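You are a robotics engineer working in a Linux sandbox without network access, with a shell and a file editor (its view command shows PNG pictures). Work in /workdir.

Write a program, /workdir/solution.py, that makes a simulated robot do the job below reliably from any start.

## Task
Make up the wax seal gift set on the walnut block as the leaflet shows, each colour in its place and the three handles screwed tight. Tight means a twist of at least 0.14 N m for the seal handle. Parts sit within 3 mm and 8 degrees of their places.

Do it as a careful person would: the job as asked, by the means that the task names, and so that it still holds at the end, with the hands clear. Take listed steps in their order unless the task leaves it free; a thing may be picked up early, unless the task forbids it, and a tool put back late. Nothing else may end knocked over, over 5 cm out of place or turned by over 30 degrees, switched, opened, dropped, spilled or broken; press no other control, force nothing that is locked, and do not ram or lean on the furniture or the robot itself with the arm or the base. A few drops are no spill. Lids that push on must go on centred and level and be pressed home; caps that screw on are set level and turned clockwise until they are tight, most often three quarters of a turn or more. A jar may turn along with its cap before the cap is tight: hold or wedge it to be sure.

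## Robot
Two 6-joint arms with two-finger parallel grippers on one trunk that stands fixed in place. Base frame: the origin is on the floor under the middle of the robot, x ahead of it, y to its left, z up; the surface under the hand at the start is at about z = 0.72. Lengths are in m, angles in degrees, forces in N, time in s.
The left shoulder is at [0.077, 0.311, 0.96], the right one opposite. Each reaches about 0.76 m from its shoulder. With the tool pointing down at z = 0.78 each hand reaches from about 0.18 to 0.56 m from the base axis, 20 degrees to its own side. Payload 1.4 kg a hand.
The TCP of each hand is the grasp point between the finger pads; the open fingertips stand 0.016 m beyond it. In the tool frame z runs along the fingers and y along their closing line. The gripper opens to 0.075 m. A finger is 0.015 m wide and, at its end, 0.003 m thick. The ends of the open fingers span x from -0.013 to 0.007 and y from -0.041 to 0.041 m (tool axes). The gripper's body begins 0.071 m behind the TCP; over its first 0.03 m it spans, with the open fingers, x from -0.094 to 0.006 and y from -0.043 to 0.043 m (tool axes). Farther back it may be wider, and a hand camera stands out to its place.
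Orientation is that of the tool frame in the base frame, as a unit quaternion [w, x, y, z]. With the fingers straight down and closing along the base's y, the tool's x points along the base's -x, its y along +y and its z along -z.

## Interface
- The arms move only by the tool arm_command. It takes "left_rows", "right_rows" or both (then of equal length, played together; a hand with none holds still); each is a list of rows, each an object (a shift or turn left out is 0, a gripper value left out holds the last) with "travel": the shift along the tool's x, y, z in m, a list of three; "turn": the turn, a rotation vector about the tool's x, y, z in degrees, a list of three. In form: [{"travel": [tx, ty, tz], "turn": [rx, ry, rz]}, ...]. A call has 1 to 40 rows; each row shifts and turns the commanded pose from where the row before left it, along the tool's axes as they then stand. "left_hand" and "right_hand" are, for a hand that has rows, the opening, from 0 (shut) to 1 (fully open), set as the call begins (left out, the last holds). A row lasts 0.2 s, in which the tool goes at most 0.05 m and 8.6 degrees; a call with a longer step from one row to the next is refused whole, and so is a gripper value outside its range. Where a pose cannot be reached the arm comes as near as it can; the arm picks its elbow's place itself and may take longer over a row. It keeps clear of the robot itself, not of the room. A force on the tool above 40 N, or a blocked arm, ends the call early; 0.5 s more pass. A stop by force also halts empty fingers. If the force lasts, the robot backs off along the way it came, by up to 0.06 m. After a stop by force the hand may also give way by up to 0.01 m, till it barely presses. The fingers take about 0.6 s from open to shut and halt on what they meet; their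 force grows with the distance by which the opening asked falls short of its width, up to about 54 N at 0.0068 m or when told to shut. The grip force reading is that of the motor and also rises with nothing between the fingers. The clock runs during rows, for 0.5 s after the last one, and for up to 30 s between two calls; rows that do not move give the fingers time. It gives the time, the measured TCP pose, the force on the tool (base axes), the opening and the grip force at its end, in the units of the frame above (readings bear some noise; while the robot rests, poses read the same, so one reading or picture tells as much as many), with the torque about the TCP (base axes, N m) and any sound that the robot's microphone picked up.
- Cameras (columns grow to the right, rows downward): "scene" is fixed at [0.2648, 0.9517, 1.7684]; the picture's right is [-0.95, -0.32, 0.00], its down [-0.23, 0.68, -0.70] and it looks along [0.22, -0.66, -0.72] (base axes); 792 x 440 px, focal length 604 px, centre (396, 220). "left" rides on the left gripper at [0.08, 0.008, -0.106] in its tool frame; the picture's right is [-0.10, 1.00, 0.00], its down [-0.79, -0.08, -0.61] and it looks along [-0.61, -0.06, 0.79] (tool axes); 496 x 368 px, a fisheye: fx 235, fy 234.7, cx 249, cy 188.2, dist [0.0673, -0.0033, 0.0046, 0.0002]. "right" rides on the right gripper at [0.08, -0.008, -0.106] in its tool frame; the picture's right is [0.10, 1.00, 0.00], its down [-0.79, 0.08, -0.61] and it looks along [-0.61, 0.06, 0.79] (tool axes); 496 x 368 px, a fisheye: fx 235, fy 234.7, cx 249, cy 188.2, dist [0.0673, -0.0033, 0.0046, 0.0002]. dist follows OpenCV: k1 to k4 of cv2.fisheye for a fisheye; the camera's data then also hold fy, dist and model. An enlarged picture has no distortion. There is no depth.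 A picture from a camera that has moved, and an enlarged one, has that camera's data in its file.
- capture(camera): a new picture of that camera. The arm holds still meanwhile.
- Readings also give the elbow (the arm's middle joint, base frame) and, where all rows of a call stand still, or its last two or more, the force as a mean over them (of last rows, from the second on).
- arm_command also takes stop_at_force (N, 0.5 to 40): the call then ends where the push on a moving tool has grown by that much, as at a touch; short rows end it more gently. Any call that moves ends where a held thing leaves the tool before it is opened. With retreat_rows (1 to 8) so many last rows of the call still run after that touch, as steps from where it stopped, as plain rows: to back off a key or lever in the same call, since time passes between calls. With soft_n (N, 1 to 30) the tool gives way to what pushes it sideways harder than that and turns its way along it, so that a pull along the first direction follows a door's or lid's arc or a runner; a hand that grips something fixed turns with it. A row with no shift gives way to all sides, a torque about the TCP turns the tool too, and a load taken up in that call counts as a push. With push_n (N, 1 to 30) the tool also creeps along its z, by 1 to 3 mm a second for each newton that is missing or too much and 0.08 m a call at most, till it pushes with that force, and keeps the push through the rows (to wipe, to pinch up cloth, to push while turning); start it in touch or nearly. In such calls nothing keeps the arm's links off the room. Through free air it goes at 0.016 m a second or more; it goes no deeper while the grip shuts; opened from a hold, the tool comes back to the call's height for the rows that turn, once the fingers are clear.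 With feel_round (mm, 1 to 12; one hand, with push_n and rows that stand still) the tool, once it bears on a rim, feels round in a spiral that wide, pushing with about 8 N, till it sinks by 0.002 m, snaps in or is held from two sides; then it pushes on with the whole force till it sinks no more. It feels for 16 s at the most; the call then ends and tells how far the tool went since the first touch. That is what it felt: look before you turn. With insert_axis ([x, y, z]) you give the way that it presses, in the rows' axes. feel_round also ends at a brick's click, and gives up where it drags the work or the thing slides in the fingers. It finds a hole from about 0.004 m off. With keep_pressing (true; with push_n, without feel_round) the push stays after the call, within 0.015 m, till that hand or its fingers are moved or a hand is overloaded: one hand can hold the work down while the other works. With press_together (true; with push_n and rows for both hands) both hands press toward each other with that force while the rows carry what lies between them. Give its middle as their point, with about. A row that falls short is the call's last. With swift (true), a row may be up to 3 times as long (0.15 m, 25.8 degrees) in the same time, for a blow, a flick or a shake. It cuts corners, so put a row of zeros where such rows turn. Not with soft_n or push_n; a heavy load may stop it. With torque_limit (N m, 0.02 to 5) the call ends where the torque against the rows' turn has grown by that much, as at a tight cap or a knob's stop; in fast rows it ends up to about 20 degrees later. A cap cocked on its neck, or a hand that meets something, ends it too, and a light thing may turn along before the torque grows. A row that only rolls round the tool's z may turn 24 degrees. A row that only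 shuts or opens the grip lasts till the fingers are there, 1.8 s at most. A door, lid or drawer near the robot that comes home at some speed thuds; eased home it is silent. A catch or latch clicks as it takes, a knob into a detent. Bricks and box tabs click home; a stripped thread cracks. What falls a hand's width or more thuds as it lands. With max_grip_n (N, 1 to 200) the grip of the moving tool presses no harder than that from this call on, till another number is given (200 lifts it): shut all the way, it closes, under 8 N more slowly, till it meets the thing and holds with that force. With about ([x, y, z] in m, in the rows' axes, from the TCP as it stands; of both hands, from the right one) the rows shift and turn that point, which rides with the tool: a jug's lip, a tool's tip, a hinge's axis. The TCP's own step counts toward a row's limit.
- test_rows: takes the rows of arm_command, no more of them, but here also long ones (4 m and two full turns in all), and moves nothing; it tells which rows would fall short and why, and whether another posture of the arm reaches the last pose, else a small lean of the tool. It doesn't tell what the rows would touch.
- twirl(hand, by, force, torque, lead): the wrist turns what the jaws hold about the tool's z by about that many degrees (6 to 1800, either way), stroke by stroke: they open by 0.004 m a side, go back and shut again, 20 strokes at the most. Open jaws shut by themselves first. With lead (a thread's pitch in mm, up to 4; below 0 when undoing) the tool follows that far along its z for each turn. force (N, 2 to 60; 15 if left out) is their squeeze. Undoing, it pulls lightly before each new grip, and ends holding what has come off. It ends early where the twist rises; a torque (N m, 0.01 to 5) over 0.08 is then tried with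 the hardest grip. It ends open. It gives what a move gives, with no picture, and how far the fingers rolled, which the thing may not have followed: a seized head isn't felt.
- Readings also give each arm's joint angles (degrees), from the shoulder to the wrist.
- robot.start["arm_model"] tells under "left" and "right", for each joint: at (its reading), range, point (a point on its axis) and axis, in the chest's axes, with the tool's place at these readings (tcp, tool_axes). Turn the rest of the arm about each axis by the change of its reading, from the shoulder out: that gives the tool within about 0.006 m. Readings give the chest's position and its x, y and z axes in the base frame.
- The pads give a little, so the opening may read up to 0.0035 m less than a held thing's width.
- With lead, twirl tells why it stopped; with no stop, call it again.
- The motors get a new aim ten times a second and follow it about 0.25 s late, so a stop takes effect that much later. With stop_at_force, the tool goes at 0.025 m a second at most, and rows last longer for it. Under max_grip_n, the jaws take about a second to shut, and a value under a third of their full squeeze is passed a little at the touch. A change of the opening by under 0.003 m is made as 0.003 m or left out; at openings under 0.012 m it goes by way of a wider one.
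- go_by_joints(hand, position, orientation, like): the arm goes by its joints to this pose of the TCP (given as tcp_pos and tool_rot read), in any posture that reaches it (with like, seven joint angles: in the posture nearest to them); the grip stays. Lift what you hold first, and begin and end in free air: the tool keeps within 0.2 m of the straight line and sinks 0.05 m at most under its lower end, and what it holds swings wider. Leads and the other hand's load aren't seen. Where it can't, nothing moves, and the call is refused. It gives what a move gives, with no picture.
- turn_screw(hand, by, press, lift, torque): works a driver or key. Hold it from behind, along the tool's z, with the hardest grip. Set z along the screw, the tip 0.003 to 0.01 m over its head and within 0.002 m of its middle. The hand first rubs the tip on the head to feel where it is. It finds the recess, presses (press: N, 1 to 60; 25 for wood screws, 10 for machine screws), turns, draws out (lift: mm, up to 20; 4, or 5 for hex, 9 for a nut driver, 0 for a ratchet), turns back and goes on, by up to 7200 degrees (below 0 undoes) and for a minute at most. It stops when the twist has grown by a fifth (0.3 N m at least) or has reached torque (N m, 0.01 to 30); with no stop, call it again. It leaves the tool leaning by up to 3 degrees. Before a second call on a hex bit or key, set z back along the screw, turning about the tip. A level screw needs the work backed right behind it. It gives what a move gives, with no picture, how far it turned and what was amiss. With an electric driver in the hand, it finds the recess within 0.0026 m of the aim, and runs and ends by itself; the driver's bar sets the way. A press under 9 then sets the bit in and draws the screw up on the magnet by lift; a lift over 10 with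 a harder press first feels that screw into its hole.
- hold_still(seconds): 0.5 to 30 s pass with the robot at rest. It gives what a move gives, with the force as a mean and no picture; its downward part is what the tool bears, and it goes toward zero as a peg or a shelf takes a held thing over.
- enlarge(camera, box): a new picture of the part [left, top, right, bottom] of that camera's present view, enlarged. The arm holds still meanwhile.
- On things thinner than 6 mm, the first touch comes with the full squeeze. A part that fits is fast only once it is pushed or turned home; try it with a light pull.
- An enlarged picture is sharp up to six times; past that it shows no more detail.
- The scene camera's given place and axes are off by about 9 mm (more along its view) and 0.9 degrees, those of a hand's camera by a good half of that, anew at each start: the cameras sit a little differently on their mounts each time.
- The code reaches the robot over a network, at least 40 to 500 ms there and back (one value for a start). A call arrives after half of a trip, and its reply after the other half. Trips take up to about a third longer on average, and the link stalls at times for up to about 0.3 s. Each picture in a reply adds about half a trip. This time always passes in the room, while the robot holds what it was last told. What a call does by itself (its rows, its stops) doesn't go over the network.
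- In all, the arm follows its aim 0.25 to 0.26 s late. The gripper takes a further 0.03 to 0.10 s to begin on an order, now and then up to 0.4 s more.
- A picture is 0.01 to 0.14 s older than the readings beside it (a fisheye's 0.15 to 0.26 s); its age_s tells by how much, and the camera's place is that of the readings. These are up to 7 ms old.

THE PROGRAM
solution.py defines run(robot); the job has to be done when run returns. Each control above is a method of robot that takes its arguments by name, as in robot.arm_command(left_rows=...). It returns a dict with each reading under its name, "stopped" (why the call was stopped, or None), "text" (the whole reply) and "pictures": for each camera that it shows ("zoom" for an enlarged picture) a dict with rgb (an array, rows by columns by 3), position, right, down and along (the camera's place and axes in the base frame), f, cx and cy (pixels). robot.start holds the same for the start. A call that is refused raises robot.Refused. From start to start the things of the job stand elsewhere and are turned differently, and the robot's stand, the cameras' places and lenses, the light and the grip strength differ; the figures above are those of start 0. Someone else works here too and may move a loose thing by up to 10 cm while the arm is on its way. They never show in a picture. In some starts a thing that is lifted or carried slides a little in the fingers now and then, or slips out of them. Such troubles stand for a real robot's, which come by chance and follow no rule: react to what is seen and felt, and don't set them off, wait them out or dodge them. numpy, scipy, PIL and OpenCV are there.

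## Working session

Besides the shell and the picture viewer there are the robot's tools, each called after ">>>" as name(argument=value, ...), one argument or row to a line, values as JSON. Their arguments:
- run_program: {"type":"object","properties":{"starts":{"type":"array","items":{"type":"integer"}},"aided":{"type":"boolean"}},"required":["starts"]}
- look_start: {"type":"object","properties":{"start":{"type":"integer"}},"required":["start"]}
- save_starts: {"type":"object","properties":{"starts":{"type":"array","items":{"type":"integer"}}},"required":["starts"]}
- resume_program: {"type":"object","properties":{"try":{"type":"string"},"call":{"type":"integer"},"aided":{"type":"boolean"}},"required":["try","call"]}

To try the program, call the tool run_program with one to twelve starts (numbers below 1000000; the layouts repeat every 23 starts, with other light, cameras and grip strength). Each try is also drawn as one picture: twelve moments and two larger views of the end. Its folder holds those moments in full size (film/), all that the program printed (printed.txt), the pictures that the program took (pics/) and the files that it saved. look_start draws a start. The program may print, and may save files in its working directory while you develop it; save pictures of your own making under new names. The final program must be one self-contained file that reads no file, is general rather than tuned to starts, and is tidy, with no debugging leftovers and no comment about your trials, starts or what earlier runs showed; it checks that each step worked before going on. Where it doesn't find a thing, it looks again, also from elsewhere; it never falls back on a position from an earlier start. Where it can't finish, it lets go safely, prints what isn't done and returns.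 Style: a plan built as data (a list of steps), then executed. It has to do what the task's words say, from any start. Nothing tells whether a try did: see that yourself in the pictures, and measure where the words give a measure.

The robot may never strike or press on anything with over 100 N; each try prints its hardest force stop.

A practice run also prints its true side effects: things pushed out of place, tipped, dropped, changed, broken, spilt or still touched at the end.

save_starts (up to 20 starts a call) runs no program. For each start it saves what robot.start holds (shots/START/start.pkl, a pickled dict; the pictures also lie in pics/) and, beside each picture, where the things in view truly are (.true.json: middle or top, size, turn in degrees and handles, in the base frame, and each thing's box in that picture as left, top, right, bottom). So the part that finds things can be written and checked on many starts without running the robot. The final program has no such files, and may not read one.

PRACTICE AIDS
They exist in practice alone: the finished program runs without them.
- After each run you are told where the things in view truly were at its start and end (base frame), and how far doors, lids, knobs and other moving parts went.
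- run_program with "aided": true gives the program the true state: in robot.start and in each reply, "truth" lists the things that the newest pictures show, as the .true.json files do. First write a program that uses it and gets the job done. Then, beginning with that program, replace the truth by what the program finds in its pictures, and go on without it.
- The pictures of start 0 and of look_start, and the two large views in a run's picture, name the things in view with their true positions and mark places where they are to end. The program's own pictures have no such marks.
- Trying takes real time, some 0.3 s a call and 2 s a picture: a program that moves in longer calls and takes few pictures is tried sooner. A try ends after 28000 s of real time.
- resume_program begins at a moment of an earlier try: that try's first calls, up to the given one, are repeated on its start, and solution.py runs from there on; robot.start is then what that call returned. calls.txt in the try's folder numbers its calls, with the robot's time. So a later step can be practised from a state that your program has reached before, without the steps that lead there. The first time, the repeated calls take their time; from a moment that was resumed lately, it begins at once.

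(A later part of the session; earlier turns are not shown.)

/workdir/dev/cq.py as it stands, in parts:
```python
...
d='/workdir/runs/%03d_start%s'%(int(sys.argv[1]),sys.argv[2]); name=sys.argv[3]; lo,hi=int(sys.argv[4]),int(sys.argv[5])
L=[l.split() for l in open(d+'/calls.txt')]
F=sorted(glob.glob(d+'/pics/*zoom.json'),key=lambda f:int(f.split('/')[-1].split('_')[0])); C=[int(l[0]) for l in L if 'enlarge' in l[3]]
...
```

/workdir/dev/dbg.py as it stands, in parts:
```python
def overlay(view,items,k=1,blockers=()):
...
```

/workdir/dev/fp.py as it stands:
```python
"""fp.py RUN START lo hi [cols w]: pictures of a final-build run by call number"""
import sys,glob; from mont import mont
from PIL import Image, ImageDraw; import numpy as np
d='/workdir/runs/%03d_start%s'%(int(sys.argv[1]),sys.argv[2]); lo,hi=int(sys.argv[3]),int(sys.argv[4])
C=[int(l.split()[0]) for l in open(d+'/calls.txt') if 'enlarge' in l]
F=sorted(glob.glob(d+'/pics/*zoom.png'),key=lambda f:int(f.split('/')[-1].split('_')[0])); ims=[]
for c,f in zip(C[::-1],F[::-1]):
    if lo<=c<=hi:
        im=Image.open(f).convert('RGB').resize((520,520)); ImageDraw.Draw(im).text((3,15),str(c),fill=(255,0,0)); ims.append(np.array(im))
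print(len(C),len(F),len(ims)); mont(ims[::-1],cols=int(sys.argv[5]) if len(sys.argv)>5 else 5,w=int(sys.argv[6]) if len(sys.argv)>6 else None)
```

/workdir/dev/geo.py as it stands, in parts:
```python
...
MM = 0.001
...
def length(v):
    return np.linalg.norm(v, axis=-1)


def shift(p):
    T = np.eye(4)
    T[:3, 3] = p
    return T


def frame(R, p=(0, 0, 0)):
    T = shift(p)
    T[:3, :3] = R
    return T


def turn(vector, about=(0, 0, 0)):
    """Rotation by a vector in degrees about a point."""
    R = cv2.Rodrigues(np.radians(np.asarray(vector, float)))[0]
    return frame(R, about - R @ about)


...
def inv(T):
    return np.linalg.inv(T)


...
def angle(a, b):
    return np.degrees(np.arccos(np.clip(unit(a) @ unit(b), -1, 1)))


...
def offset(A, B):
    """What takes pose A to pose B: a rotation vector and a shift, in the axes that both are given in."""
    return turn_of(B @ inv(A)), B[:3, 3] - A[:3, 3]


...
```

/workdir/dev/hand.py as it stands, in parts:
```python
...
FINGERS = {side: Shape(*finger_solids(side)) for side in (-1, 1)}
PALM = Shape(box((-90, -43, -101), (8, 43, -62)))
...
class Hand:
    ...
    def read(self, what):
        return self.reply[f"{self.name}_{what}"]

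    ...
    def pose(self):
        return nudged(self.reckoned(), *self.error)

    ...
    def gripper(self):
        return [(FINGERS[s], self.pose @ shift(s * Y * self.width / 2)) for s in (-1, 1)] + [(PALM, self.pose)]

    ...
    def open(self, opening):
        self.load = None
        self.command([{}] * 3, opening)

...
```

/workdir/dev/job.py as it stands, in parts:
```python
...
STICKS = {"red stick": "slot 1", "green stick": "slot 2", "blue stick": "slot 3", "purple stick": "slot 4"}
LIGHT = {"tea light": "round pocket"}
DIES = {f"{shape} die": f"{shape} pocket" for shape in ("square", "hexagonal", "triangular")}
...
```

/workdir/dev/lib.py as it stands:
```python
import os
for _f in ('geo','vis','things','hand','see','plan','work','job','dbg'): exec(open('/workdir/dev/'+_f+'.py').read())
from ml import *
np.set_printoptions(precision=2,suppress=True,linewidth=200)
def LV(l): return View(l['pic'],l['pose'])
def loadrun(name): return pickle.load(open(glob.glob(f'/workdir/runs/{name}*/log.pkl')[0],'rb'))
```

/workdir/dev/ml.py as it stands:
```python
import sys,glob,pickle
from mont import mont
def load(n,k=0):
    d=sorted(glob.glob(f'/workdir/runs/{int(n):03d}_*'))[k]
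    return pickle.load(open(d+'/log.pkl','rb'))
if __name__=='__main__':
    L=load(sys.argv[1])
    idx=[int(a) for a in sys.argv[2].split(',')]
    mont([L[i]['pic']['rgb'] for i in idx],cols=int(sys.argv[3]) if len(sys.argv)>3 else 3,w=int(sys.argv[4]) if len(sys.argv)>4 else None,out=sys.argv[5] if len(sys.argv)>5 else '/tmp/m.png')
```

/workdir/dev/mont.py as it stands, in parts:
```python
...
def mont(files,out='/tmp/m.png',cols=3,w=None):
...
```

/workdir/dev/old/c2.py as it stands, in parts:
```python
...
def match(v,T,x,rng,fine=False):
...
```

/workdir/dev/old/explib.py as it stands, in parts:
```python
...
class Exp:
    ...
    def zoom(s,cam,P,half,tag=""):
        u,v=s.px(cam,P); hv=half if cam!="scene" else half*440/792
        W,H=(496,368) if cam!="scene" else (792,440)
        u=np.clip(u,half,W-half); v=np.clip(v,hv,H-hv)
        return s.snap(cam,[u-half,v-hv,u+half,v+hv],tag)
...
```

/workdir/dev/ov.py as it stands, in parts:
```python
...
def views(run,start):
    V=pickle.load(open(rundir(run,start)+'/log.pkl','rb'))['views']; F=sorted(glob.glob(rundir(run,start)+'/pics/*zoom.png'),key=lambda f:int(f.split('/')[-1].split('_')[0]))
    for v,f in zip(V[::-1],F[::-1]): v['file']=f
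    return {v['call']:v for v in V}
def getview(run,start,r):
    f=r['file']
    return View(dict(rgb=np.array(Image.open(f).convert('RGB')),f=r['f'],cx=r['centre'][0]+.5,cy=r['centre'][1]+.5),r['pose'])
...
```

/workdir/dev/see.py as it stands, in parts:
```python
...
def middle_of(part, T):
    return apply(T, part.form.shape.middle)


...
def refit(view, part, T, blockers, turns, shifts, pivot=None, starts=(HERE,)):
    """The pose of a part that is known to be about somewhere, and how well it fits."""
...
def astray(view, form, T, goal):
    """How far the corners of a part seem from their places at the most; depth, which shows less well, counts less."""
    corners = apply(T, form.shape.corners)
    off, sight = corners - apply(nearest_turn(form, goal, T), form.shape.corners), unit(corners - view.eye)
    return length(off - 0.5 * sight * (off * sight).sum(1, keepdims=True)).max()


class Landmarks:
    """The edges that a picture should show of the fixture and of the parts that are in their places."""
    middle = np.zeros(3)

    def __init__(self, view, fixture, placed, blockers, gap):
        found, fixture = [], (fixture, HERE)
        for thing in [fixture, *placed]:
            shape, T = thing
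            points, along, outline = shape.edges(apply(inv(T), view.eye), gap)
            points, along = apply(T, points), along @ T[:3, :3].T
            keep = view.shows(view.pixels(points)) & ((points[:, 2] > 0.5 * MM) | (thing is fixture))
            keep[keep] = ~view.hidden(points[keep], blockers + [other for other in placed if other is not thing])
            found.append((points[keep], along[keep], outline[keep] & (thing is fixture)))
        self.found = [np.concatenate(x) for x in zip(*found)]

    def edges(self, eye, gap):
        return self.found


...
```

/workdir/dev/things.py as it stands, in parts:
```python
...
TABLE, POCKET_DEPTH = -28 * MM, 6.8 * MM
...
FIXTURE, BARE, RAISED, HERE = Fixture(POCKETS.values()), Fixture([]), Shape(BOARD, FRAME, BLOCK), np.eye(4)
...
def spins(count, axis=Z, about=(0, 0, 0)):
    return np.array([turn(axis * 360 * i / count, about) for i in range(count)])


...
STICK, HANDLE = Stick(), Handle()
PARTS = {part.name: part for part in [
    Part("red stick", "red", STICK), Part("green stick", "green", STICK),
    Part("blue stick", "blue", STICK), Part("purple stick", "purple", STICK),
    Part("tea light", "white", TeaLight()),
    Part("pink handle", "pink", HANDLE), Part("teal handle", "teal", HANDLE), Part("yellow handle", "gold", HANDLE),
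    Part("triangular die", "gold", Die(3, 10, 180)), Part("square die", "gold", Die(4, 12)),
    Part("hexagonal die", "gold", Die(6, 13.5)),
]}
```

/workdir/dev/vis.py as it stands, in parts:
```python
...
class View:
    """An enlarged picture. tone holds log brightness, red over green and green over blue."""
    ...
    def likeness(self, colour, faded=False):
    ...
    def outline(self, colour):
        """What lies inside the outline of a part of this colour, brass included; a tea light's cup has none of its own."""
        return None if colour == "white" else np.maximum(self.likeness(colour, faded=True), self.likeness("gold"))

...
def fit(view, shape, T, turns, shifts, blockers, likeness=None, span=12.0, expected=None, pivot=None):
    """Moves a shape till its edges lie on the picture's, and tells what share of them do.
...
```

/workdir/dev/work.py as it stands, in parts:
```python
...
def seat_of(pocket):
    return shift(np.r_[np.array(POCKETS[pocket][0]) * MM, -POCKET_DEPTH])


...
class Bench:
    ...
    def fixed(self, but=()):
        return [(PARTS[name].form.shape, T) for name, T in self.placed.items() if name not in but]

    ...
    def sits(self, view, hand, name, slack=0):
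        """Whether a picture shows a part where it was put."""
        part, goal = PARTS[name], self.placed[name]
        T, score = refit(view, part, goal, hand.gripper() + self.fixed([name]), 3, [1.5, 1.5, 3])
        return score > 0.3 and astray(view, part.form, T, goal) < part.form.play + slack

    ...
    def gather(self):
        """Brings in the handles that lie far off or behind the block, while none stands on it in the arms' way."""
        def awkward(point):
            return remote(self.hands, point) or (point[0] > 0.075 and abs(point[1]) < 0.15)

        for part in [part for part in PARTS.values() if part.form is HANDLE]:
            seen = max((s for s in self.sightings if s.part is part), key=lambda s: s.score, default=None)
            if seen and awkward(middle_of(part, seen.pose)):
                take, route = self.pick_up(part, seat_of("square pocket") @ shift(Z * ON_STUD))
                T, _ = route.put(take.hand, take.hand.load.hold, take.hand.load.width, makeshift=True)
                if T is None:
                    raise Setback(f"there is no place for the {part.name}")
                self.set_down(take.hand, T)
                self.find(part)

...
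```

```bash
cd /workdir/dev; cat ov.py; sed -n 684,880p ../solution.py; sed -n 1378,1440p ../solution.py; for r in 043 044 045 046 047 048 050; do echo $r $(cat ../runs/${r}_start*/trace.txt 2>/dev/null | grep -c " sits .* True") $(cat ../runs/${r}_start*/trace.txt 2>/dev/null | grep -c " sits .* False"); done
```

```text
"""ov.py RUN START calls [cols width]: overlays"""
from lib import *
from PIL import Image, ImageDraw
def rundir(run,start): return glob.glob(f'/workdir/runs/{int(run):03d}_start{start}')[0]
def views(run,start):
    V=pickle.load(open(rundir(run,start)+'/log.pkl','rb'))['views']; F=sorted(glob.glob(rundir(run,start)+'/pics/*zoom.png'),key=lambda f:int(f.split('/')[-1].split('_')[0]))
    for v,f in zip(V[::-1],F[::-1]): v['file']=f
    return {v['call']:v for v in V}
def getview(run,start,r):
    f=r['file']
    return View(dict(rgb=np.array(Image.open(f).convert('RGB')),f=r['f'],cx=r['centre'][0]+.5,cy=r['centre'][1]+.5),r['pose'])
if __name__=='__main__':
    run,start=sys.argv[1:3]; V=views(run,start); ims=[]; calls=[]
    for a in sys.argv[3].split(','):
        lo,hi=map(int,(a+'-'+a).split('-')[:2]); calls+=[c for c in V if lo<=c<=hi]
    for c in calls:
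        r=V[c]; v=getview(run,start,r)
        im=Image.fromarray(overlay(v,[(FIXTURE,HERE,(0,255,255))]*('loc' in r)+[(PARTS[n].form.shape,T,(255,0,255)) for n,T,q in r['items']]))
        ImageDraw.Draw(im).text((3,15),'call %d'%c,fill=(255,255,0)); ims.append(np.array(im))
    mont(ims,cols=int(sys.argv[4]) if len(sys.argv)>4 else 3,w=int(sys.argv[5]) if len(sys.argv)>5 else None)
class Hand:
    """One arm with its camera.

    Its poses are true ones in the block's frame. They follow from the readings by where the robot stands (base),
    what the joints' readings lack (bias) and what the last picture showed beyond that (error)."""

    def __init__(self, robot, name):
        self.robot, self.name, self.reply = robot, name, robot.start
        self.lens = robot.start["pictures"][name]
        self.base, self.bias, self.error = np.eye(4), np.zeros(6), np.zeros((2, 3))
        self.doubt, self.anchors = np.diag([30.0, 30, 30, 5, 3, 3, 3, 3, 3]) ** 2, []
        self.aim, self.load, self.parked = self.reading, None, False
        axes = np.array([self.lens[k] for k in ("right", "down", "along")]).T
        self.mount = inv(self.reading) @ frame(Rotation.from_matrix(axes).as_matrix(), self.lens["position"])

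    def read(self, what):
        return self.reply[f"{self.name}_{what}"]

    @property
    def reading(self):
        return frame(Rotation.from_quat(np.roll(self.read("tool_rot"), -1)).as_matrix(), self.read("tcp_pos"))

    @property
    def pose(self):
        return nudged(self.reckoned(), *self.error)

    @property
    def width(self):
        return self.read("width")

    @property
    def holding(self):
        return self.load is not None and self.width > 3 * MM

    def reckoned(self, more=0):
        return self.base @ bent(self.name, self.reading, self.bias + more)

    def as_read(self, T):
        return bent(self.name, inv(self.base) @ nudged(T, *-self.error), -self.bias)

    def correct(self, tool, vagueness=0, anchor=True):
        """Takes a pose for the true one, as far as it is neither vague nor unlikely.

        An anchor in a new posture also improves base and bias, by a Kalman step."""
        def gap(A, B):
            rotation, travel = offset(A, B)
            return np.r_[travel / MM, rotation]

        reckoned, angles = self.reckoned(), joint_angles(self.name, self.reading)
        H = np.c_[np.eye(6)[:, :3], np.transpose([gap(reckoned, self.reckoned(more)) for more in np.eye(6)])]
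        expected = H @ self.doubt @ H.T + np.diag([1.5] * 3 + [0.45] * 3) ** 2
        weights, surprise = inv(expected + vagueness), gap(reckoned, tool)
        if np.any(vagueness) and surprise @ weights @ surprise > 25:
            return
        change = expected @ weights @ gap(self.pose, tool)
        tool, at_ease = nudged(self.pose, change[3:], change[:3] * MM), length(offset(self.reading, self.aim)[1]) < 4 * MM
        if anchor and at_ease and all(abs(angles - other).max() > 8 for other in self.anchors):
            gain = self.doubt @ H.T @ weights
            step = gain @ surprise
            self.base, self.bias = shift(step[:3] * MM) @ self.base, self.bias + step[3:]
            self.doubt = self.doubt - gain @ H @ self.doubt
            self.anchors.append(angles)
        self.error = np.array(offset(self.reckoned(), tool))

    def outward(self, point):
        """The level way from the shoulder to a point."""
        return (point - apply(self.base, hub(self.name))) * [1, 1, 0]

    def angles(self, T):
        return joint_angles(self.name, inv(self.base) @ T) - self.bias

    def room(self, T):
        """How much is left before a pose is out of reach.

        That is degrees to a joint's end or to the trunk, mm to the full reach, or mm from the camera to the arms' platform."""
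        angles, stalk = self.angles(T), inv(self.base) @ T @ STALK_END
        inward, bend = -SIDE[self.name] * angles[..., 0], angles[..., 2] - ELBOW_KINK
        body = np.minimum(70 - inward, 170 - angles[..., 2] - np.maximum(inward, 12))
        joints = np.minimum(angles - JOINT_RANGE[:, 0], JOINT_RANGE[:, 1] - angles).min(-1)
        platform = np.maximum(stalk[..., 0] - PLATFORM_FRONT, stalk[..., 2] - PLATFORM_TOP) / MM
        return np.min([joints, body, platform, 0.0157 * bend * abs(bend) + 2], 0)

    def ease(self, T):
        """How well the elbow is bent, given the wrist. A stretched arm is hard to aim and misjudges forces."""
        angles = self.angles(T)
        return angles[..., 2] - 0.15 * abs(angles[..., 4])

    def gripper(self):
        return [(FINGERS[s], self.pose @ shift(s * Y * self.width / 2)) for s in (-1, 1)] + [(PALM, self.pose)]

    def carried(self):
        return [(self.load.part.form.shape, self.pose @ inv(self.load.hold))] if self.load else []

    def command(self, rows, opening=None, **options):
        if opening is not None:
            options[f"{self.name}_hand"] = float(np.clip(opening / FULL_OPENING, 0, 1))
        self.parked, self.reply = False, self.robot.arm_command(**{f"{self.name}_rows": rows}, **options)
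        if self.reply["stopped"]:
            self.aim = self.reading
        if self.load and abs(self.width - self.load.width) > 5 * MM:
            self.load = self.load._replace(width=self.width)
            raise Setback(f"the {self.load.part.name} has slipped")
        if self.reply["stopped"] and "stop_at_force" not in options:
            raise Setback(f"the {self.name} arm was stopped: {self.reply['stopped']}")

    def settle(self):
        for _ in range(5):
            before = self.reading
            self.command([{}])
            if alike(self.reading, before, 0.4, 0.25):
                return

    def follow(self, poses, pace=10, pressing=False, elbow=STRETCHED - 3, **options):
        """Leads the tool through poses, or as near as it gets with the elbow no straighter than an angle.

        In free air, a part of what it then lags behind its aim is made up for."""
        chain = [self.aim]
        for T in poses if len(poses) else [self.pose]:
            chain += between(chain[-1], within_reach(self.name, self.as_read(T), elbow), 0.047, 8.2)
        calls, self.aim = paced(self.name, chain, pace), chain[-1]
        for rows in calls:
            self.command(rows, **options)
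            if self.reply["stopped"]:
                break
        self.settle()
        if not pressing:
            rotation, travel = offset(self.reading, self.aim)
            self.aim = nudged(self.reading, (0.7 * rotation).clip(-0.6, 0.6), (0.7 * travel).clip(-2 * MM, 2 * MM))

    def move(self, T, step=0.02, **options):
        self.follow(between(self.pose, T, step), **options)

    def shut(self, force):
        self.command([{}] * 3, 0, max_grip_n=force)

    def open(self, opening):
        self.load = None
        self.command([{}] * 3, opening)

    def arc(self, *vias):
        """Poses from here through some others with the joints turning evenly, within their ranges and the elbow bent."""
        angles, path = self.angles(np.array([self.pose, *vias])), []
        for on_way in angles[1:-1]:
            on_way[:] = drawn_in(on_way, BENT_ELBOW).clip(JOINT_RANGE[:, 0] + 5, JOINT_RANGE[:, 1] - 5)
        for first, last in zip(angles, angles[1:]):
            count, excess = 1, 1
            while excess >= 1 and abs(last - first).max() > 0.1:
                count = int(np.ceil(count * excess * 1.01))
                poses = [self.base @ pose_at(self.name, q + self.bias) for q in np.linspace(first, last, count)]
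                excess = max(max(length(r) / 8, length(p) / 0.045) for r, p in map(offset, poses, poses[1:]))
                path += poses[1:] * int(excess < 1)
        return path

    def vantages(self, point, distance, aside=0):
        """Poses that show a point above the fingertips, with costs that favour near and steep views."""
        found = []
        for factor, above, lean in product((1, 1.2, 1.45, 1.75), (21, 31), range(-10, 50, 5)):
            T = tool_pose([0, 0, 0], bearing(self.outward(point)) + aside, lean)
            sight = T @ self.mount @ turn(X * above) @ shift(Z * distance * factor)
            T = shift(point - sight[:3, 3]) @ T
            if self.room(T) > 20:
                found.append((factor / abs(sight[2, 2]) ** 1.5 + 0.03 * above, T))
        return sorted(found, key=lambda f: f[0])

    def look(self, point, radius):
        """An enlarged picture of what lies round a point."""
        local = apply(inv(self.pose @ self.mount), point)
        off_axis = min(np.arctan2(length(local[:2]), local[2]), 1.0)
        bent = off_axis * np.polyval(np.r_[self.lens["dist"][::-1], 1], off_axis ** 2)
        pixel = unit(local[:2]) * bent * self.lens["f"] + [self.lens["cx"], self.lens["cy"]]
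        half = np.clip(np.arctan2(radius, length(local)) * self.lens["f"], 40, 110)
        middle = np.clip(pixel, half, np.array(self.lens["rgb"].shape[1::-1]) - half)
        return self.enlarge(np.r_[middle - half, middle + half])

    def enlarge(self, window):
        picture = self.robot.enlarge(camera=self.name, box=[int(v) for v in window])["pictures"]["zoom"]
        return View(picture, self.pose @ self.mount)

    def calibrate(self):
        """Finds how the camera sits on its mount from where the open fingertips show."""
        view, tool = self.enlarge([149, 130, 349, 330]), self.pose
        dark = np.clip((np.percentile(view.tone[..., 0], 85) - 0.35 - view.tone[..., 0]) / 0.4, 0, 1)
        fingers = Shape(*[Solid(s.corners + side * Y * self.width / 2) for side in FINGERS for s in FINGERS[side].solids])
        roots = [(Shape(box((-90, -80, -101), (8, 80, -35))), tool)]
        T, score = max((fit(view, fingers, tool @ shift(np.array([x, y, 0]) * MM), 0.2, 6, roots, dark, 14, tool, np.zeros(3))
                        for x, y in product(range(-10, 11, 5), repeat=2)), key=lambda f: f[1])
        if score > 0.35:
            self.mount = inv(T @ shift(0.9 * MM * Z)) @ view.pose
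        return score > 0.35


# ---------------------------------------------------------------- finding things

NEAREST, CLOSE, LIKELY, CERTAIN = 0.02, 0.3, 0.25, 0.45


@dataclass(eq=False)


def seat_of(pocket):
    return shift(np.r_[np.array(POCKETS[pocket][0]) * MM, -POCKET_DEPTH])


def highest_corner(form, T, goal):
    """How far the underside of a part is above where it belongs, at the most."""
    home = apply(nearest_turn(form, goal, T), form.shape.corners)
    return (apply(T, form.shape.corners) - home)[home[:, 2] < goal[2, 3] + MM, 2].max()


def spiral(radius):
    """Level shifts that wind outward to a radius in mm."""
    return [0.24 * MM * a * np.array([np.cos(a), np.sin(a), 0]) for a in np.sqrt(np.arange(0, (radius / 0.24) ** 2, 11))]


def resting_pose(hand):
    return hand.base @ tool_pose([0.3, 0.45 * SIDE[hand.name], 0.96])


class Bench:
    """The two hands, and what they know of the things on the table."""

    def __init__(self, robot):
        self.hands = [Hand(robot, name) for name in SIDE]
        self.sightings, self.placed, self.upset = [], {}, set()
        self.failed_grips, self.misses, self.blocked = [], Counter(), []

    def fixed(self, but=()):
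        return [(PARTS[name].form.shape, T) for name, T in self.placed.items() if name not in but]

    def loose(self, but=None):
        others = [s for s in self.sightings if not (but and s.part is but.part and rivals(s, but))]
        return [(s.part.form.shape, s.pose) for s in others if s.score > LIKELY]

    def things(self):
        return self.fixed() + self.loose()

    # Getting about

    def travel(self, hand, T, opening=None):
        """Brings a hand to a pose, with the other hand out of the way."""
        for other in self.hands:
            if other is not hand:
                self.park(other)
        self.fly(hand, T, opening)

    def fly(self, hand, T, opening=None):
        """Moves as high over the things as it has to."""
        obstacles, hand.error = Obstacles(self.things()), np.zeros((2, 3))
        paths = [hand.arc(*[shift(Z * max(0, level - P[2, 3])) @ P for P in (hand.pose, T)], T)
                 for level in (-1, 0.06, 0.1, 0.14, 0.19)]
        hand.follow(min(paths, key=lambda path: obstacles.risk(hand, path, max(opening or 0, hand.width))), opening=opening)

    def park(self, hand):
        if not hand.parked:
            self.fly(hand, resting_pose(hand))
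            hand.parked = True

    def withdraw(self, hand):
        """Draws a hand back from a thing: upward, or else along its fingers, if that leaves the elbow better bent."""
        up, back = hovering(hand.pose, HOVER), hand.pose @ shift(-HOVER * Z)
043 19 0
044 271 8
045 0 0
046 276 13
047 272 7
048 282 12
050 270 4
```

```bash
cd /workdir/dev; cat lib.py; cat > c109.py <<'E'
"""dataset of 'sits' views"""
from ov import *
import re, json
D=[]
for run in (44,46,47,48,50):
  for d in sorted(glob.glob('/workdir/runs/%03d_start*'%run)):
    if not os.path.exists(d+'/log.pkl'): continue
    start=d.split('start')[-1]; V=views(run,start)
    for l in open(d+'/trace.txt'):
        m=re.match(r'\s*(\d+)\s+\d+\s+sits (.*) (True|False) (\S+)',l)
        if m and int(m[1]) in V and 'handle' not in m[2]:
            r=V[int(m[1])]
            if m[2] in r['placed']: D.append(dict(id=f'{run}/{start}/{m[1]}',name=m[2],said=m[3]=='True',r={k:r[k] for k in('file','f','centre','pose','mount','width','placed','truth')}))
pickle.dump(D,open('sits.pkl','wb')); print(len(D))
E
OMP_NUM_THREADS=1 python3 c109.py; cd ../runs/052_start277; awk '$1>215 && $1<420 && $4=="enlarge"{printf "%s ",$1}' calls.txt; ls pics | head; cat pics/$(ls pics | grep zoom.json | head -1)
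```

```text
import os
for _f in ('geo','vis','things','hand','see','plan','work','job','dbg'): exec(open('/workdir/dev/'+_f+'.py').read())
from ml import *
np.set_printoptions(precision=2,suppress=True,linewidth=200)
def LV(l): return View(l['pic'],l['pose'])
def loadrun(name): return pickle.load(open(glob.glob(f'/workdir/runs/{name}*/log.pkl')[0],'rb'))
1267
216 219 222 226 231 234 244 248 251 254 259 262 266 275 278 281 284 289 292 295 303 306 309 312 316 319 322 325 333 336 339 342 345 348 351 354 357 360 364 367 370 373 379 393 397 401 408 411 000_left.json
000_left.png
000_right.json
000_right.png
000_scene.json
000_scene.png
006_zoom.json
006_zoom.png
011_zoom.json
011_zoom.png
{"position": [0.2186, 0.4595, 1.0663], "right": [0.0941, 0.9955, 0.0017], "down": [0.7888, -0.0756, 0.61], "along": [0.6074, -0.0561, -0.7924], "f": 496.3, "cx": 247.8, "cy": 137.6, "age_s": 0.173}
```

```bash
cd /workdir/dev; cat > c110.py <<'E'
"""poses of 277's pictures with the square die on its rim"""
from ov import *
import json
d='/workdir/runs/052_start277'
C=[int(l.split()[0]) for l in open(d+'/calls.txt') if 'enlarge' in l]
F=sorted(glob.glob(d+'/pics/*zoom.png'),key=lambda f:int(f.split('/')[-1].split('_')[0])); CF=dict(zip(C[::-1],F[::-1]))
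def cam(j): return frame(Rotation.from_matrix(np.array([j[k] for k in ('right','down','along')]).T).as_matrix(), j['position'])
B=shift([-.517,-.026,-.748]); out=[]; ims=[]
for c in map(int,sys.argv[1:]):
    j=json.load(open(CF[c].replace('.png','.json'))); P=B@cam(j)
    names=list(STICKS)+['tea light']+(['hexagonal die','triangular die'] if c>316 else [])
    pk={**STICKS,**LIGHT,**DIES}; placed={n:seat_of(pk[n]) for n in names}; pl=[(PARTS[n].form.shape,T) for n,T in placed.items()]
    v=View(dict(j,rgb=np.array(Image.open(CF[c]).convert('RGB'))),P); point=np.array([36,-40,0])*MM
    span,pale=MM*v.f/length(point-v.eye),v.likeness('pale'); res=[]; bl=[(PARTS['square die'].form.shape,seat_of('square pocket')@shift(Z*.005))]
    marks=Landmarks(v,FIXTURE,pl,bl,5*MM/span)
    for x,y in product(range(-24,25,4),repeat=2):
        S=shift(v.pose[:3,:2]@[x,y]*MM); T,q=fit(v,marks,S,3,8,[],pale,max(3,span*2),S,point); res.append((q,T))
    q,T=max(res,key=lambda a:a[0]); v.pose=inv(T)@v.pose
    for _ in range(2):
        marks=Landmarks(v,FIXTURE,pl,bl,5*MM/span); T,q=fit(v,marks,HERE,3,8,[],pale,max(3,span*1.5),HERE,point); v.pose=inv(T)@v.pose
    print(c,q,offset(P,v.pose))
    placed['square die']=seat_of('square pocket')
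    out.append(dict(id=f'52/277/{c}',name='square die',said=None,r=dict(file=CF[c],f=v.f,centre=v.centre,pose=v.pose,mount=None,placed=placed,truth=None)))
    ims.append(overlay(v,[(FIXTURE,HERE,(0,255,255)),(PARTS['square die'].form.shape,placed['square die'],(255,0,255))]))
pickle.dump(out,open('sits277.pkl','wb')); mont(ims,cols=4,w=440)
E
time OMP_NUM_THREADS=1 python3 c110.py 259 319 379 393 397 401 408 411
```

```text
259 0.3863056284446885 (array([-1.83, -1.5 ,  0.31]), array([ 0.  , -0.02, -0.  ]))
319 0.34497826067865156 (array([-2.33, -0.91,  1.37]), array([-0., -0.,  0.]))
379 0.08796968729967468 (array([-0.53,  1.16,  0.34]), array([ 0.03, -0.02,  0.01]))
393 0.34735900316492513 (array([-2.45, -0.93,  1.12]), array([-0.  , -0.01,  0.  ]))
397 0.3739212224748287 (array([-2.51, -1.62,  1.14]), array([-0.  , -0.01,  0.  ]))
401 0.40431541183399233 (array([-3.19, -1.57,  0.52]), array([-0.01, -0.  , -0.01]))
408 0.40574839352656683 (array([-2.66, -0.85,  1.16]), array([-0.  , -0.01,  0.  ]))
411 0.36633282435273207 (array([-2.56, -1.23,  0.75]), array([ 0.  , -0.01,  0.  ]))
real	0m16.424s
user	0m15.997s
sys	0m0.092s
```

View /tmp/m.png

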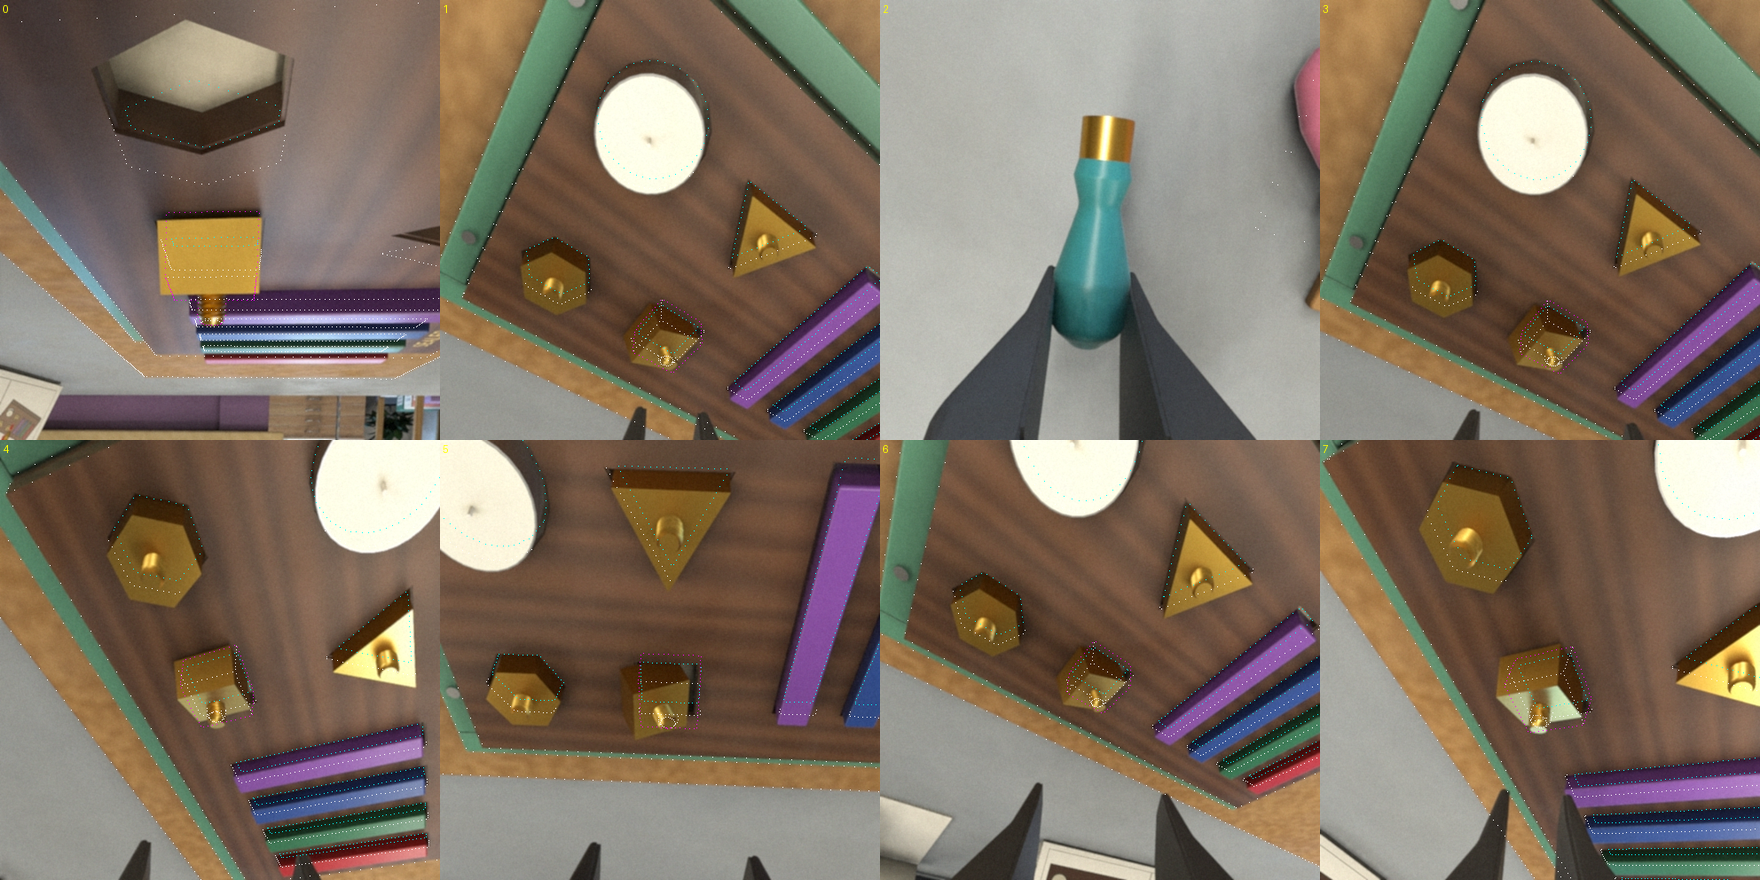

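```bash
cd /workdir/dev; cat > c111.py <<'E'
"""seated against leaning or perched fits"""
from ov import *
import time
D=[x for x in pickle.load(open('sits277.pkl','rb')) if not x['id'].endswith('379')]+pickle.load(open('sits.pkl','rb'))
k=int(sys.argv[1]); out=[]; t0=time.time()
for x in D[k::2]:
    r=x['r']; v=getview(0,0,r); part=PARTS[x['name']]; goal=r['placed'][x['name']]; form=part.form
    bl=[(PARTS[n].form.shape,T) for n,T in r['placed'].items() if n!=x['name']]
    if r['mount'] is not None:
        tool=v.pose@inv(r['mount']); bl=[(FINGERS[s],tool@shift(s*Y*r['width']/2)) for s in (-1,1)]+[(PALM,tool)]+bl
    T,q=refit(v,part,goal,bl,3,[1.5,1.5,3]); a=astray(v,form,T,goal)
    mid=middle_of(part,goal); starts=[shift(Z*POCKET_DEPTH)]
    if form is STICK: starts+=[shift(Z*POCKET_DEPTH/2)@turn(Y*s*4,mid) for s in(-1,1)]+[shift(Z*.004)@turn(X*s*25,mid) for s in(-1,1)]
    else: starts+=[shift(Z*.0045+np.cross(Z,ax)*.003)@turn(ax*16,mid) for h in range(0,360,60) for ax in [turn(Z*h)[:3,0]]]
    alts=[refit(v,part,S@goal,bl,6,2.5) for S in starts]
    out.append(dict(id=x['id'],name=x['name'],said=x['said'],q=q,a=a*1000,T=T,alts=[(s,astray(v,form,P,goal)*1000,P) for P,s in alts],elev=angle(v.eye-mid,Z)))
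print(time.time()-t0,len(out)); pickle.dump(out,open('c111_%d.pkl'%k,'wb'))
E
export OMP_NUM_THREADS=1; (python3 c111.py 0 & python3 c111.py 1; wait)
```

```text
261.48540782928467 637
267.46705865859985 637
```

```bash
cd /workdir/dev; cat > c112.py <<'E'
import pickle,numpy as np
np.set_printoptions(precision=2,suppress=True,linewidth=200)
R=sum((pickle.load(open('c111_%d.pkl'%k,'rb')) for k in (0,1)),[])
for r in R:
    far=[s for s,a,P in r['alts'] if a>4]; r['alt']=max(far,default=0); r['ok']=r['q']>.3 and r['a']<2.5
for r in sorted(R,key=lambda r:r['id']):
    if r['said'] is None: print('NEG',r['id'],'q%.2f a%.1f alt%.2f'%(r['q'],r['a'],r['alt']),r['ok'],[(round(s,2),round(a,1)) for s,a,P in r['alts']])
for kind in ('die','stick','light'):
    A=[r for r in R if kind in r['name'] and r['said'] and r['ok']]
    print(kind,len(A),'q pct',np.percentile([r['q'] for r in A],[0,1,5,25,50]),'alt-q pct',np.percentile([r['alt']-r['q'] for r in A],[50,75,95,99,100]))
    for r in sorted(A,key=lambda r:r['q']-r['alt'])[:10]: print('   ',r['id'],r['name'],'q%.2f a%.1f alt%.2f elev%.0f'%(r['q'],r['a'],r['alt'],r['elev']))
print('rejected')
for r in R:
    if r['said'] is False: print('   ',r['id'],r['name'],'q%.2f a%.1f alt%.2f elev%.0f'%(r['q'],r['a'],r['alt'],r['elev']))
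E
python3 c112.py
```

```text
NEG 52/277/259 q0.67 a4.3 alt0.72 False [(0.61, np.float64(4.3)), (0.26, np.float64(7.6)), (0.27, np.float64(7.8)), (0.6, np.float64(5.9)), (0.72, np.float64(12.3)), (0.66, np.float64(12.9)), (0.25, np.float64(10.5))]
NEG 52/277/319 q0.33 a2.7 alt0.76 False [(0.75, np.float64(8.2)), (0.26, np.float64(10.1)), (0.25, np.float64(9.0)), (0.75, np.float64(8.2)), (0.76, np.float64(8.2)), (0.75, np.float64(8.0)), (0.37, np.float64(7.4))]
NEG 52/277/393 q0.32 a3.4 alt0.75 False [(0.74, np.float64(9.4)), (0.25, np.float64(9.8)), (0.26, np.float64(8.3)), (0.74, np.float64(9.4)), (0.75, np.float64(9.4)), (0.74, np.float64(9.2)), (0.37, np.float64(7.2))]
NEG 52/277/397 q0.29 a3.5 alt0.61 False [(0.36, np.float64(5.0)), (0.29, np.float64(6.7)), (0.22, np.float64(9.2)), (0.6, np.float64(8.2)), (0.61, np.float64(8.3)), (0.61, np.float64(8.2)), (0.3, np.float64(8.2))]
NEG 52/277/401 q0.26 a3.0 alt0.69 False [(0.43, np.float64(10.5)), (0.26, np.float64(6.7)), (0.23, np.float64(7.0)), (0.68, np.float64(11.3)), (0.69, np.float64(11.4)), (0.3, np.float64(12.6)), (0.34, np.float64(9.2))]
NEG 52/277/408 q0.32 a3.5 alt0.74 False [(0.73, np.float64(9.8)), (0.28, np.float64(8.7)), (0.28, np.float64(6.8)), (0.73, np.float64(9.8)), (0.74, np.float64(9.8)), (0.72, np.float64(9.6)), (0.36, np.float64(8.3))]
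NEG 52/277/411 q0.23 a3.6 alt0.59 False [(0.36, np.float64(6.8)), (0.18, np.float64(8.0)), (0.21, np.float64(7.4)), (0.58, np.float64(8.6)), (0.59, np.float64(8.6)), (0.58, np.float64(8.5)), (0.31, np.float64(9.0))]
die 471 q pct [0.44 0.54 0.58 0.63 0.68] alt-q pct [-0.36 -0.22 -0.11 -0.04  0.07]
    46/217/1076 triangular die q0.76 a1.4 alt0.83 elev20
    46/217/1076 square die q0.70 a1.5 alt0.69 elev33
    46/210/1015 triangular die q0.82 a1.1 alt0.80 elev22
    44/160/969 hexagonal die q0.65 a1.6 alt0.62 elev30
    50/240/943 square die q0.73 a1.7 alt0.69 elev34
    47/222/1047 square die q0.73 a1.1 alt0.68 elev34
    50/256/1035 square die q0.72 a1.2 alt0.68 elev34
    48/235/900 hexagonal die q0.69 a1.6 alt0.65 elev32
    47/222/1047 triangular die q0.77 a1.0 alt0.71 elev21
    47/220/380 hexagonal die q0.61 a1.0 alt0.54 elev36
stick 594 q pct [0.61 0.69 0.73 0.77 0.78] alt-q pct [-0.23 -0.09  0.02  0.07  0.1 ]
    47/227/181 red stick q0.76 a1.3 alt0.86 elev29
    46/217/1082 green stick q0.75 a1.5 alt0.84 elev21
    47/227/853 red stick q0.76 a1.3 alt0.85 elev30
    48/230/953 red stick q0.69 a1.6 alt0.78 elev25
    46/217/199 green stick q0.75 a2.2 alt0.83 elev21
    50/230/950 red stick q0.75 a1.8 alt0.82 elev28
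    50/230/240 red stick q0.72 a1.9 alt0.79 elev27
    50/230/947 green stick q0.74 a1.4 alt0.80 elev26
    44/104/974 green stick q0.74 a1.3 alt0.79 elev27
    48/236/933 red stick q0.71 a1.3 alt0.76 elev30
light 158 q pct [0.82 0.84 0.86 0.91 0.93] alt-q pct [-0.91 -0.34 -0.17 -0.12 -0.1 ]
    44/160/406 tea light q0.96 a1.7 alt0.87 elev16
    50/214/347 tea light q0.96 a2.0 alt0.84 elev16
    44/45/869 tea light q0.97 a2.1 alt0.85 elev15
    44/22/939 tea light q0.97 a2.2 alt0.84 elev15
    47/222/440 tea light q0.87 a1.4 alt0.72 elev30
    44/160/969 tea light q0.97 a1.7 alt0.81 elev15
    46/212/884 tea light q0.97 a1.5 alt0.81 elev15
    44/113/971 tea light q0.97 a1.6 alt0.80 elev15
    48/228/884 tea light q0.97 a1.8 alt0.79 elev15
    50/228/867 tea light q0.97 a1.6 alt0.78 elev15
rejected
    44/160/400 triangular die q0.72 a5.0 alt0.72 elev20
    44/160/972 red stick q0.82 a6.2 alt0.81 elev44
    44/160/972 blue stick q0.79 a4.2 alt0.77 elev37
    44/22/370 triangular die q0.74 a3.7 alt0.00 elev18
    46/214/932 green stick q0.81 a4.7 alt0.79 elev40
    46/214/932 purple stick q0.79 a3.6 alt0.78 elev33
    46/217/356 triangular die q0.20 a1.1 alt0.72 elev61
    46/217/364 triangular die q0.33 a3.9 alt0.68 elev27
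    46/218/523 green stick q0.84 a2.9 alt0.00 elev39
    46/219/331 triangular die q0.66 a7.2 alt0.33 elev48
    47/220/260 red stick q0.71 a2.9 alt0.72 elev24
    47/223/261 green stick q0.78 a2.6 alt0.00 elev31
    47/228/269 square die q0.84 a7.3 alt0.84 elev5
    47/228/275 square die q0.33 a4.7 alt0.72 elev32
    48/230/218 red stick q0.72 a2.7 alt0.82 elev24
    48/234/939 green stick q0.81 a4.8 alt0.80 elev40
    48/235/897 tea light q0.97 a3.2 alt0.81 elev16
    48/235/897 square die q0.70 a2.5 alt0.62 elev34
    48/236/221 red stick q0.72 a2.9 alt0.78 elev29
    48/238/922 red stick q0.80 a2.6 alt0.79 elev25
    48/238/926 red stick q0.68 a3.2 alt0.67 elev27
    50/230/947 red stick q0.73 a2.8 alt0.81 elev25
    44/160/972 green stick q0.80 a4.9 alt0.78 elev41
    44/160/972 purple stick q0.80 a3.0 alt0.76 elev34
    44/22/307 square die q0.42 a7.2 alt0.39 elev48
    44/45/122 green stick q0.84 a2.5 alt0.00 elev37
    46/213/117 red stick q0.81 a3.6 alt0.80 elev48
    46/214/337 triangular die q0.72 a6.4 alt0.72 elev39
    46/214/932 red stick q0.78 a6.2 alt0.80 elev43
    46/214/932 blue stick q0.80 a4.0 alt0.78 elev36
    46/217/361 triangular die q0.26 a4.1 alt0.56 elev28
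    46/217/367 triangular die q0.35 a5.3 alt0.69 elev28
    46/217/1076 tea light q0.88 a2.5 alt0.00 elev27
    47/227/302 triangular die q0.76 a6.5 alt0.79 elev48
    47/228/272 square die q0.23 a3.0 alt0.64 elev32
    47/228/278 square die q0.23 a2.4 alt0.73 elev33
    48/234/939 red stick q0.79 a5.1 alt0.79 elev44
    48/234/939 blue stick q0.80 a3.6 alt0.78 elev37
    48/235/897 triangular die q0.70 a3.3 alt0.54 elev23
    48/235/897 hexagonal die q0.62 a3.2 alt0.59 elev31
    48/238/184 red stick q0.78 a2.6 alt0.80 elev24
    50/214/341 triangular die q0.72 a6.2 alt0.72 elev39
    50/230/237 red stick q0.70 a2.7 alt0.81 elev23
    50/247/851 red stick q0.73 a2.6 alt0.00 elev25
```

```bash
cd /workdir/dev; cp work.py old/work_051.py; cp see.py old/see_051.py; python3 - <<'E'
s=open('see.py').read()
old='''class Landmarks:
'''
new='''def at_goal(view, part, goal, blockers):
    """The pose of a part that was put at a goal, and how well it fits. Where that is poor, it may lean on the rim."""
    fits = [refit(view, part, goal, blockers, 3, [1.5, 1.5, 3])]
    if fits[0][1] < 0.55:
        for axis in spins(6)[:, :3, 0]:
            leaning = shift((3 * np.cross(Z, axis) + 4.5 * Z) * MM) @ turn(16 * axis, middle_of(part, goal)) @ goal
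            T, score = refit(view, part, leaning, blockers, 6, 2.5)
            fits.append((T, score - 0.2))
    return max(fits, key=lambda f: f[1])


class Landmarks:
'''
assert s.count(old)==1; open('see.py','w').write(s.replace(old,new))
s=open('work.py').read()
old='T, score = refit(view, part, goal, hand.gripper() + self.fixed([name]), 3, [1.5, 1.5, 3])'
assert s.count(old)==1; open('work.py','w').write(s.replace(old,'T, score = at_goal(view, part, goal, hand.gripper() + self.fixed([name]))'))
E
sed -i "s/ and 'handle' not in m\[2\]//" c109.py; export OMP_NUM_THREADS=1; python3 c109.py
cat > c113.py <<'E'
"""old against new verdicts"""
from ov import *
D=[x for x in pickle.load(open('sits277.pkl','rb')) if not x['id'].endswith('379')]+pickle.load(open('sits.pkl','rb'))
n=low=0
for x in D[int(sys.argv[1])::2]:
    r=x['r']; v=getview(0,0,r); part=PARTS[x['name']]; goal=r['placed'][x['name']]; form=part.form
    bl=[(PARTS[n_].form.shape,T) for n_,T in r['placed'].items() if n_!=x['name']]
    if r['mount'] is not None:
        tool=v.pose@inv(r['mount']); bl=[(FINGERS[s],tool@shift(s*Y*r['width']/2)) for s in (-1,1)]+[(PALM,tool)]+bl
    T,q=refit(v,part,goal,bl,3,[1.5,1.5,3]); n+=1
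    if q<.55:
        low+=1; P,s=at_goal(v,part,goal,bl)
        print(x['id'],x['name'],x['said'],'old q%.2f a%.1f'%(q,astray(v,form,T,goal)*1000),'new q%.2f a%.1f'%(s,astray(v,form,P,goal)*1000),'CHANGED'*(s!=q))
print(n,low)
E
(python3 c113.py 0 > /tmp/a0 & python3 c113.py 1 > /tmp/a1; wait); sort /tmp/a0 /tmp/a1
```

```text
1415
Still running in the background as job /tmp/bash_jobs.1000/996b3e651945 (pid 13324).bash: 13334 Killed                     python3 c113.py 1 > /tmp/a1
```

```bash
cd /workdir/runs/052_start280; wc -l calls.txt; awk '$4=="enlarge"{printf "%s(%d) ",$1,$2}' calls.txt | tr ' ' '\n' | tail -48 | tr '\n' ' '; cd /workdir/dev; n=$(wc -l < ../runs/052_start280/calls.txt); lo=$(awk '$4=="enlarge"{print $1}' ../runs/052_start280/calls.txt | tail -40 | head -1); OMP_NUM_THREADS=1 python3 fp.py 52 280 $lo $n 8 220
```

```text
1009 calls.txt
739(1331) 742(1336) 751(1346) 754(1354) 757(1358) 760(1362) 768(1374) 774(1385) 778(1389) 781(1395) 784(1399) 787(1402) 790(1407) 795(1417) 798(1421) 801(1426) 804(1431) 809(1440) 812(1444) 815(1448) 819(1453) 824(1463) 828(1478) 836(1488) 840(1492) 850(1507) 853(1515) 861(1525) 865(1539) 868(1542) 871(1545) 880(1565) 883(1568) 886(1573) 890(1580) 896(1592) 903(1611) 911(1630) 918(1649) 925(1667) 933(1687) 949(1714) 965(1741) 980(1767) 992(1788) 999(1800) 1004(1808) 1007(1811) 184 184 40
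```

```bash
free -m; cat /sys/fs/cgroup/memory.max 2>/dev/null; ps aux --sort=-rss | head -5; cat /tmp/a0 /tmp/a1 | wc -l; grep -h END /workdir/runs/050_start*/trace.txt; cat /tmp/bash_jobs.1000/996b3e651945/std*
```

```text
               total        used        free      shared  buff/cache   available
Mem:            3984        2356        1647          13         208        1628
Swap:              0           0           0
USER       PID %CPU %MEM    VSZ   RSS TTY      STAT START   TIME COMMAND
root         1  0.6  0.3  67876 14964 ?        S<Ll 01:45   7:33 /process_api --firecracker-init --addr 0.0.0.0:2024 --max-ws-buffer-size 32768 --block-local-connections --log-vsock-port 5002 --control-vsock-port 5001 --listen-vsock-port 2024 --tcp-readiness-only --auth-required
agent    13382  0.0  0.1   7112  4236 ?        R    21:22   0:00 ps aux --sort=-rss
0
934 1721 END cpu 130 rss 310
873 1469 END cpu 110 rss 300
952 1677 END cpu 119 rss 308
1027 1900 END cpu 157 rss 299
949 1609 END cpu 127 rss 315
901 1900 END cpu 123 rss 305
947 1847 END cpu 110 rss 309
857 1546 END cpu 104 rss 305
1040 1913 END cpu 127 rss 304
954 1891 END cpu 136 rss 315
bash: line 312: 13334 Killed                     python3 c113.py 1 > /tmp/a1
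1415
```

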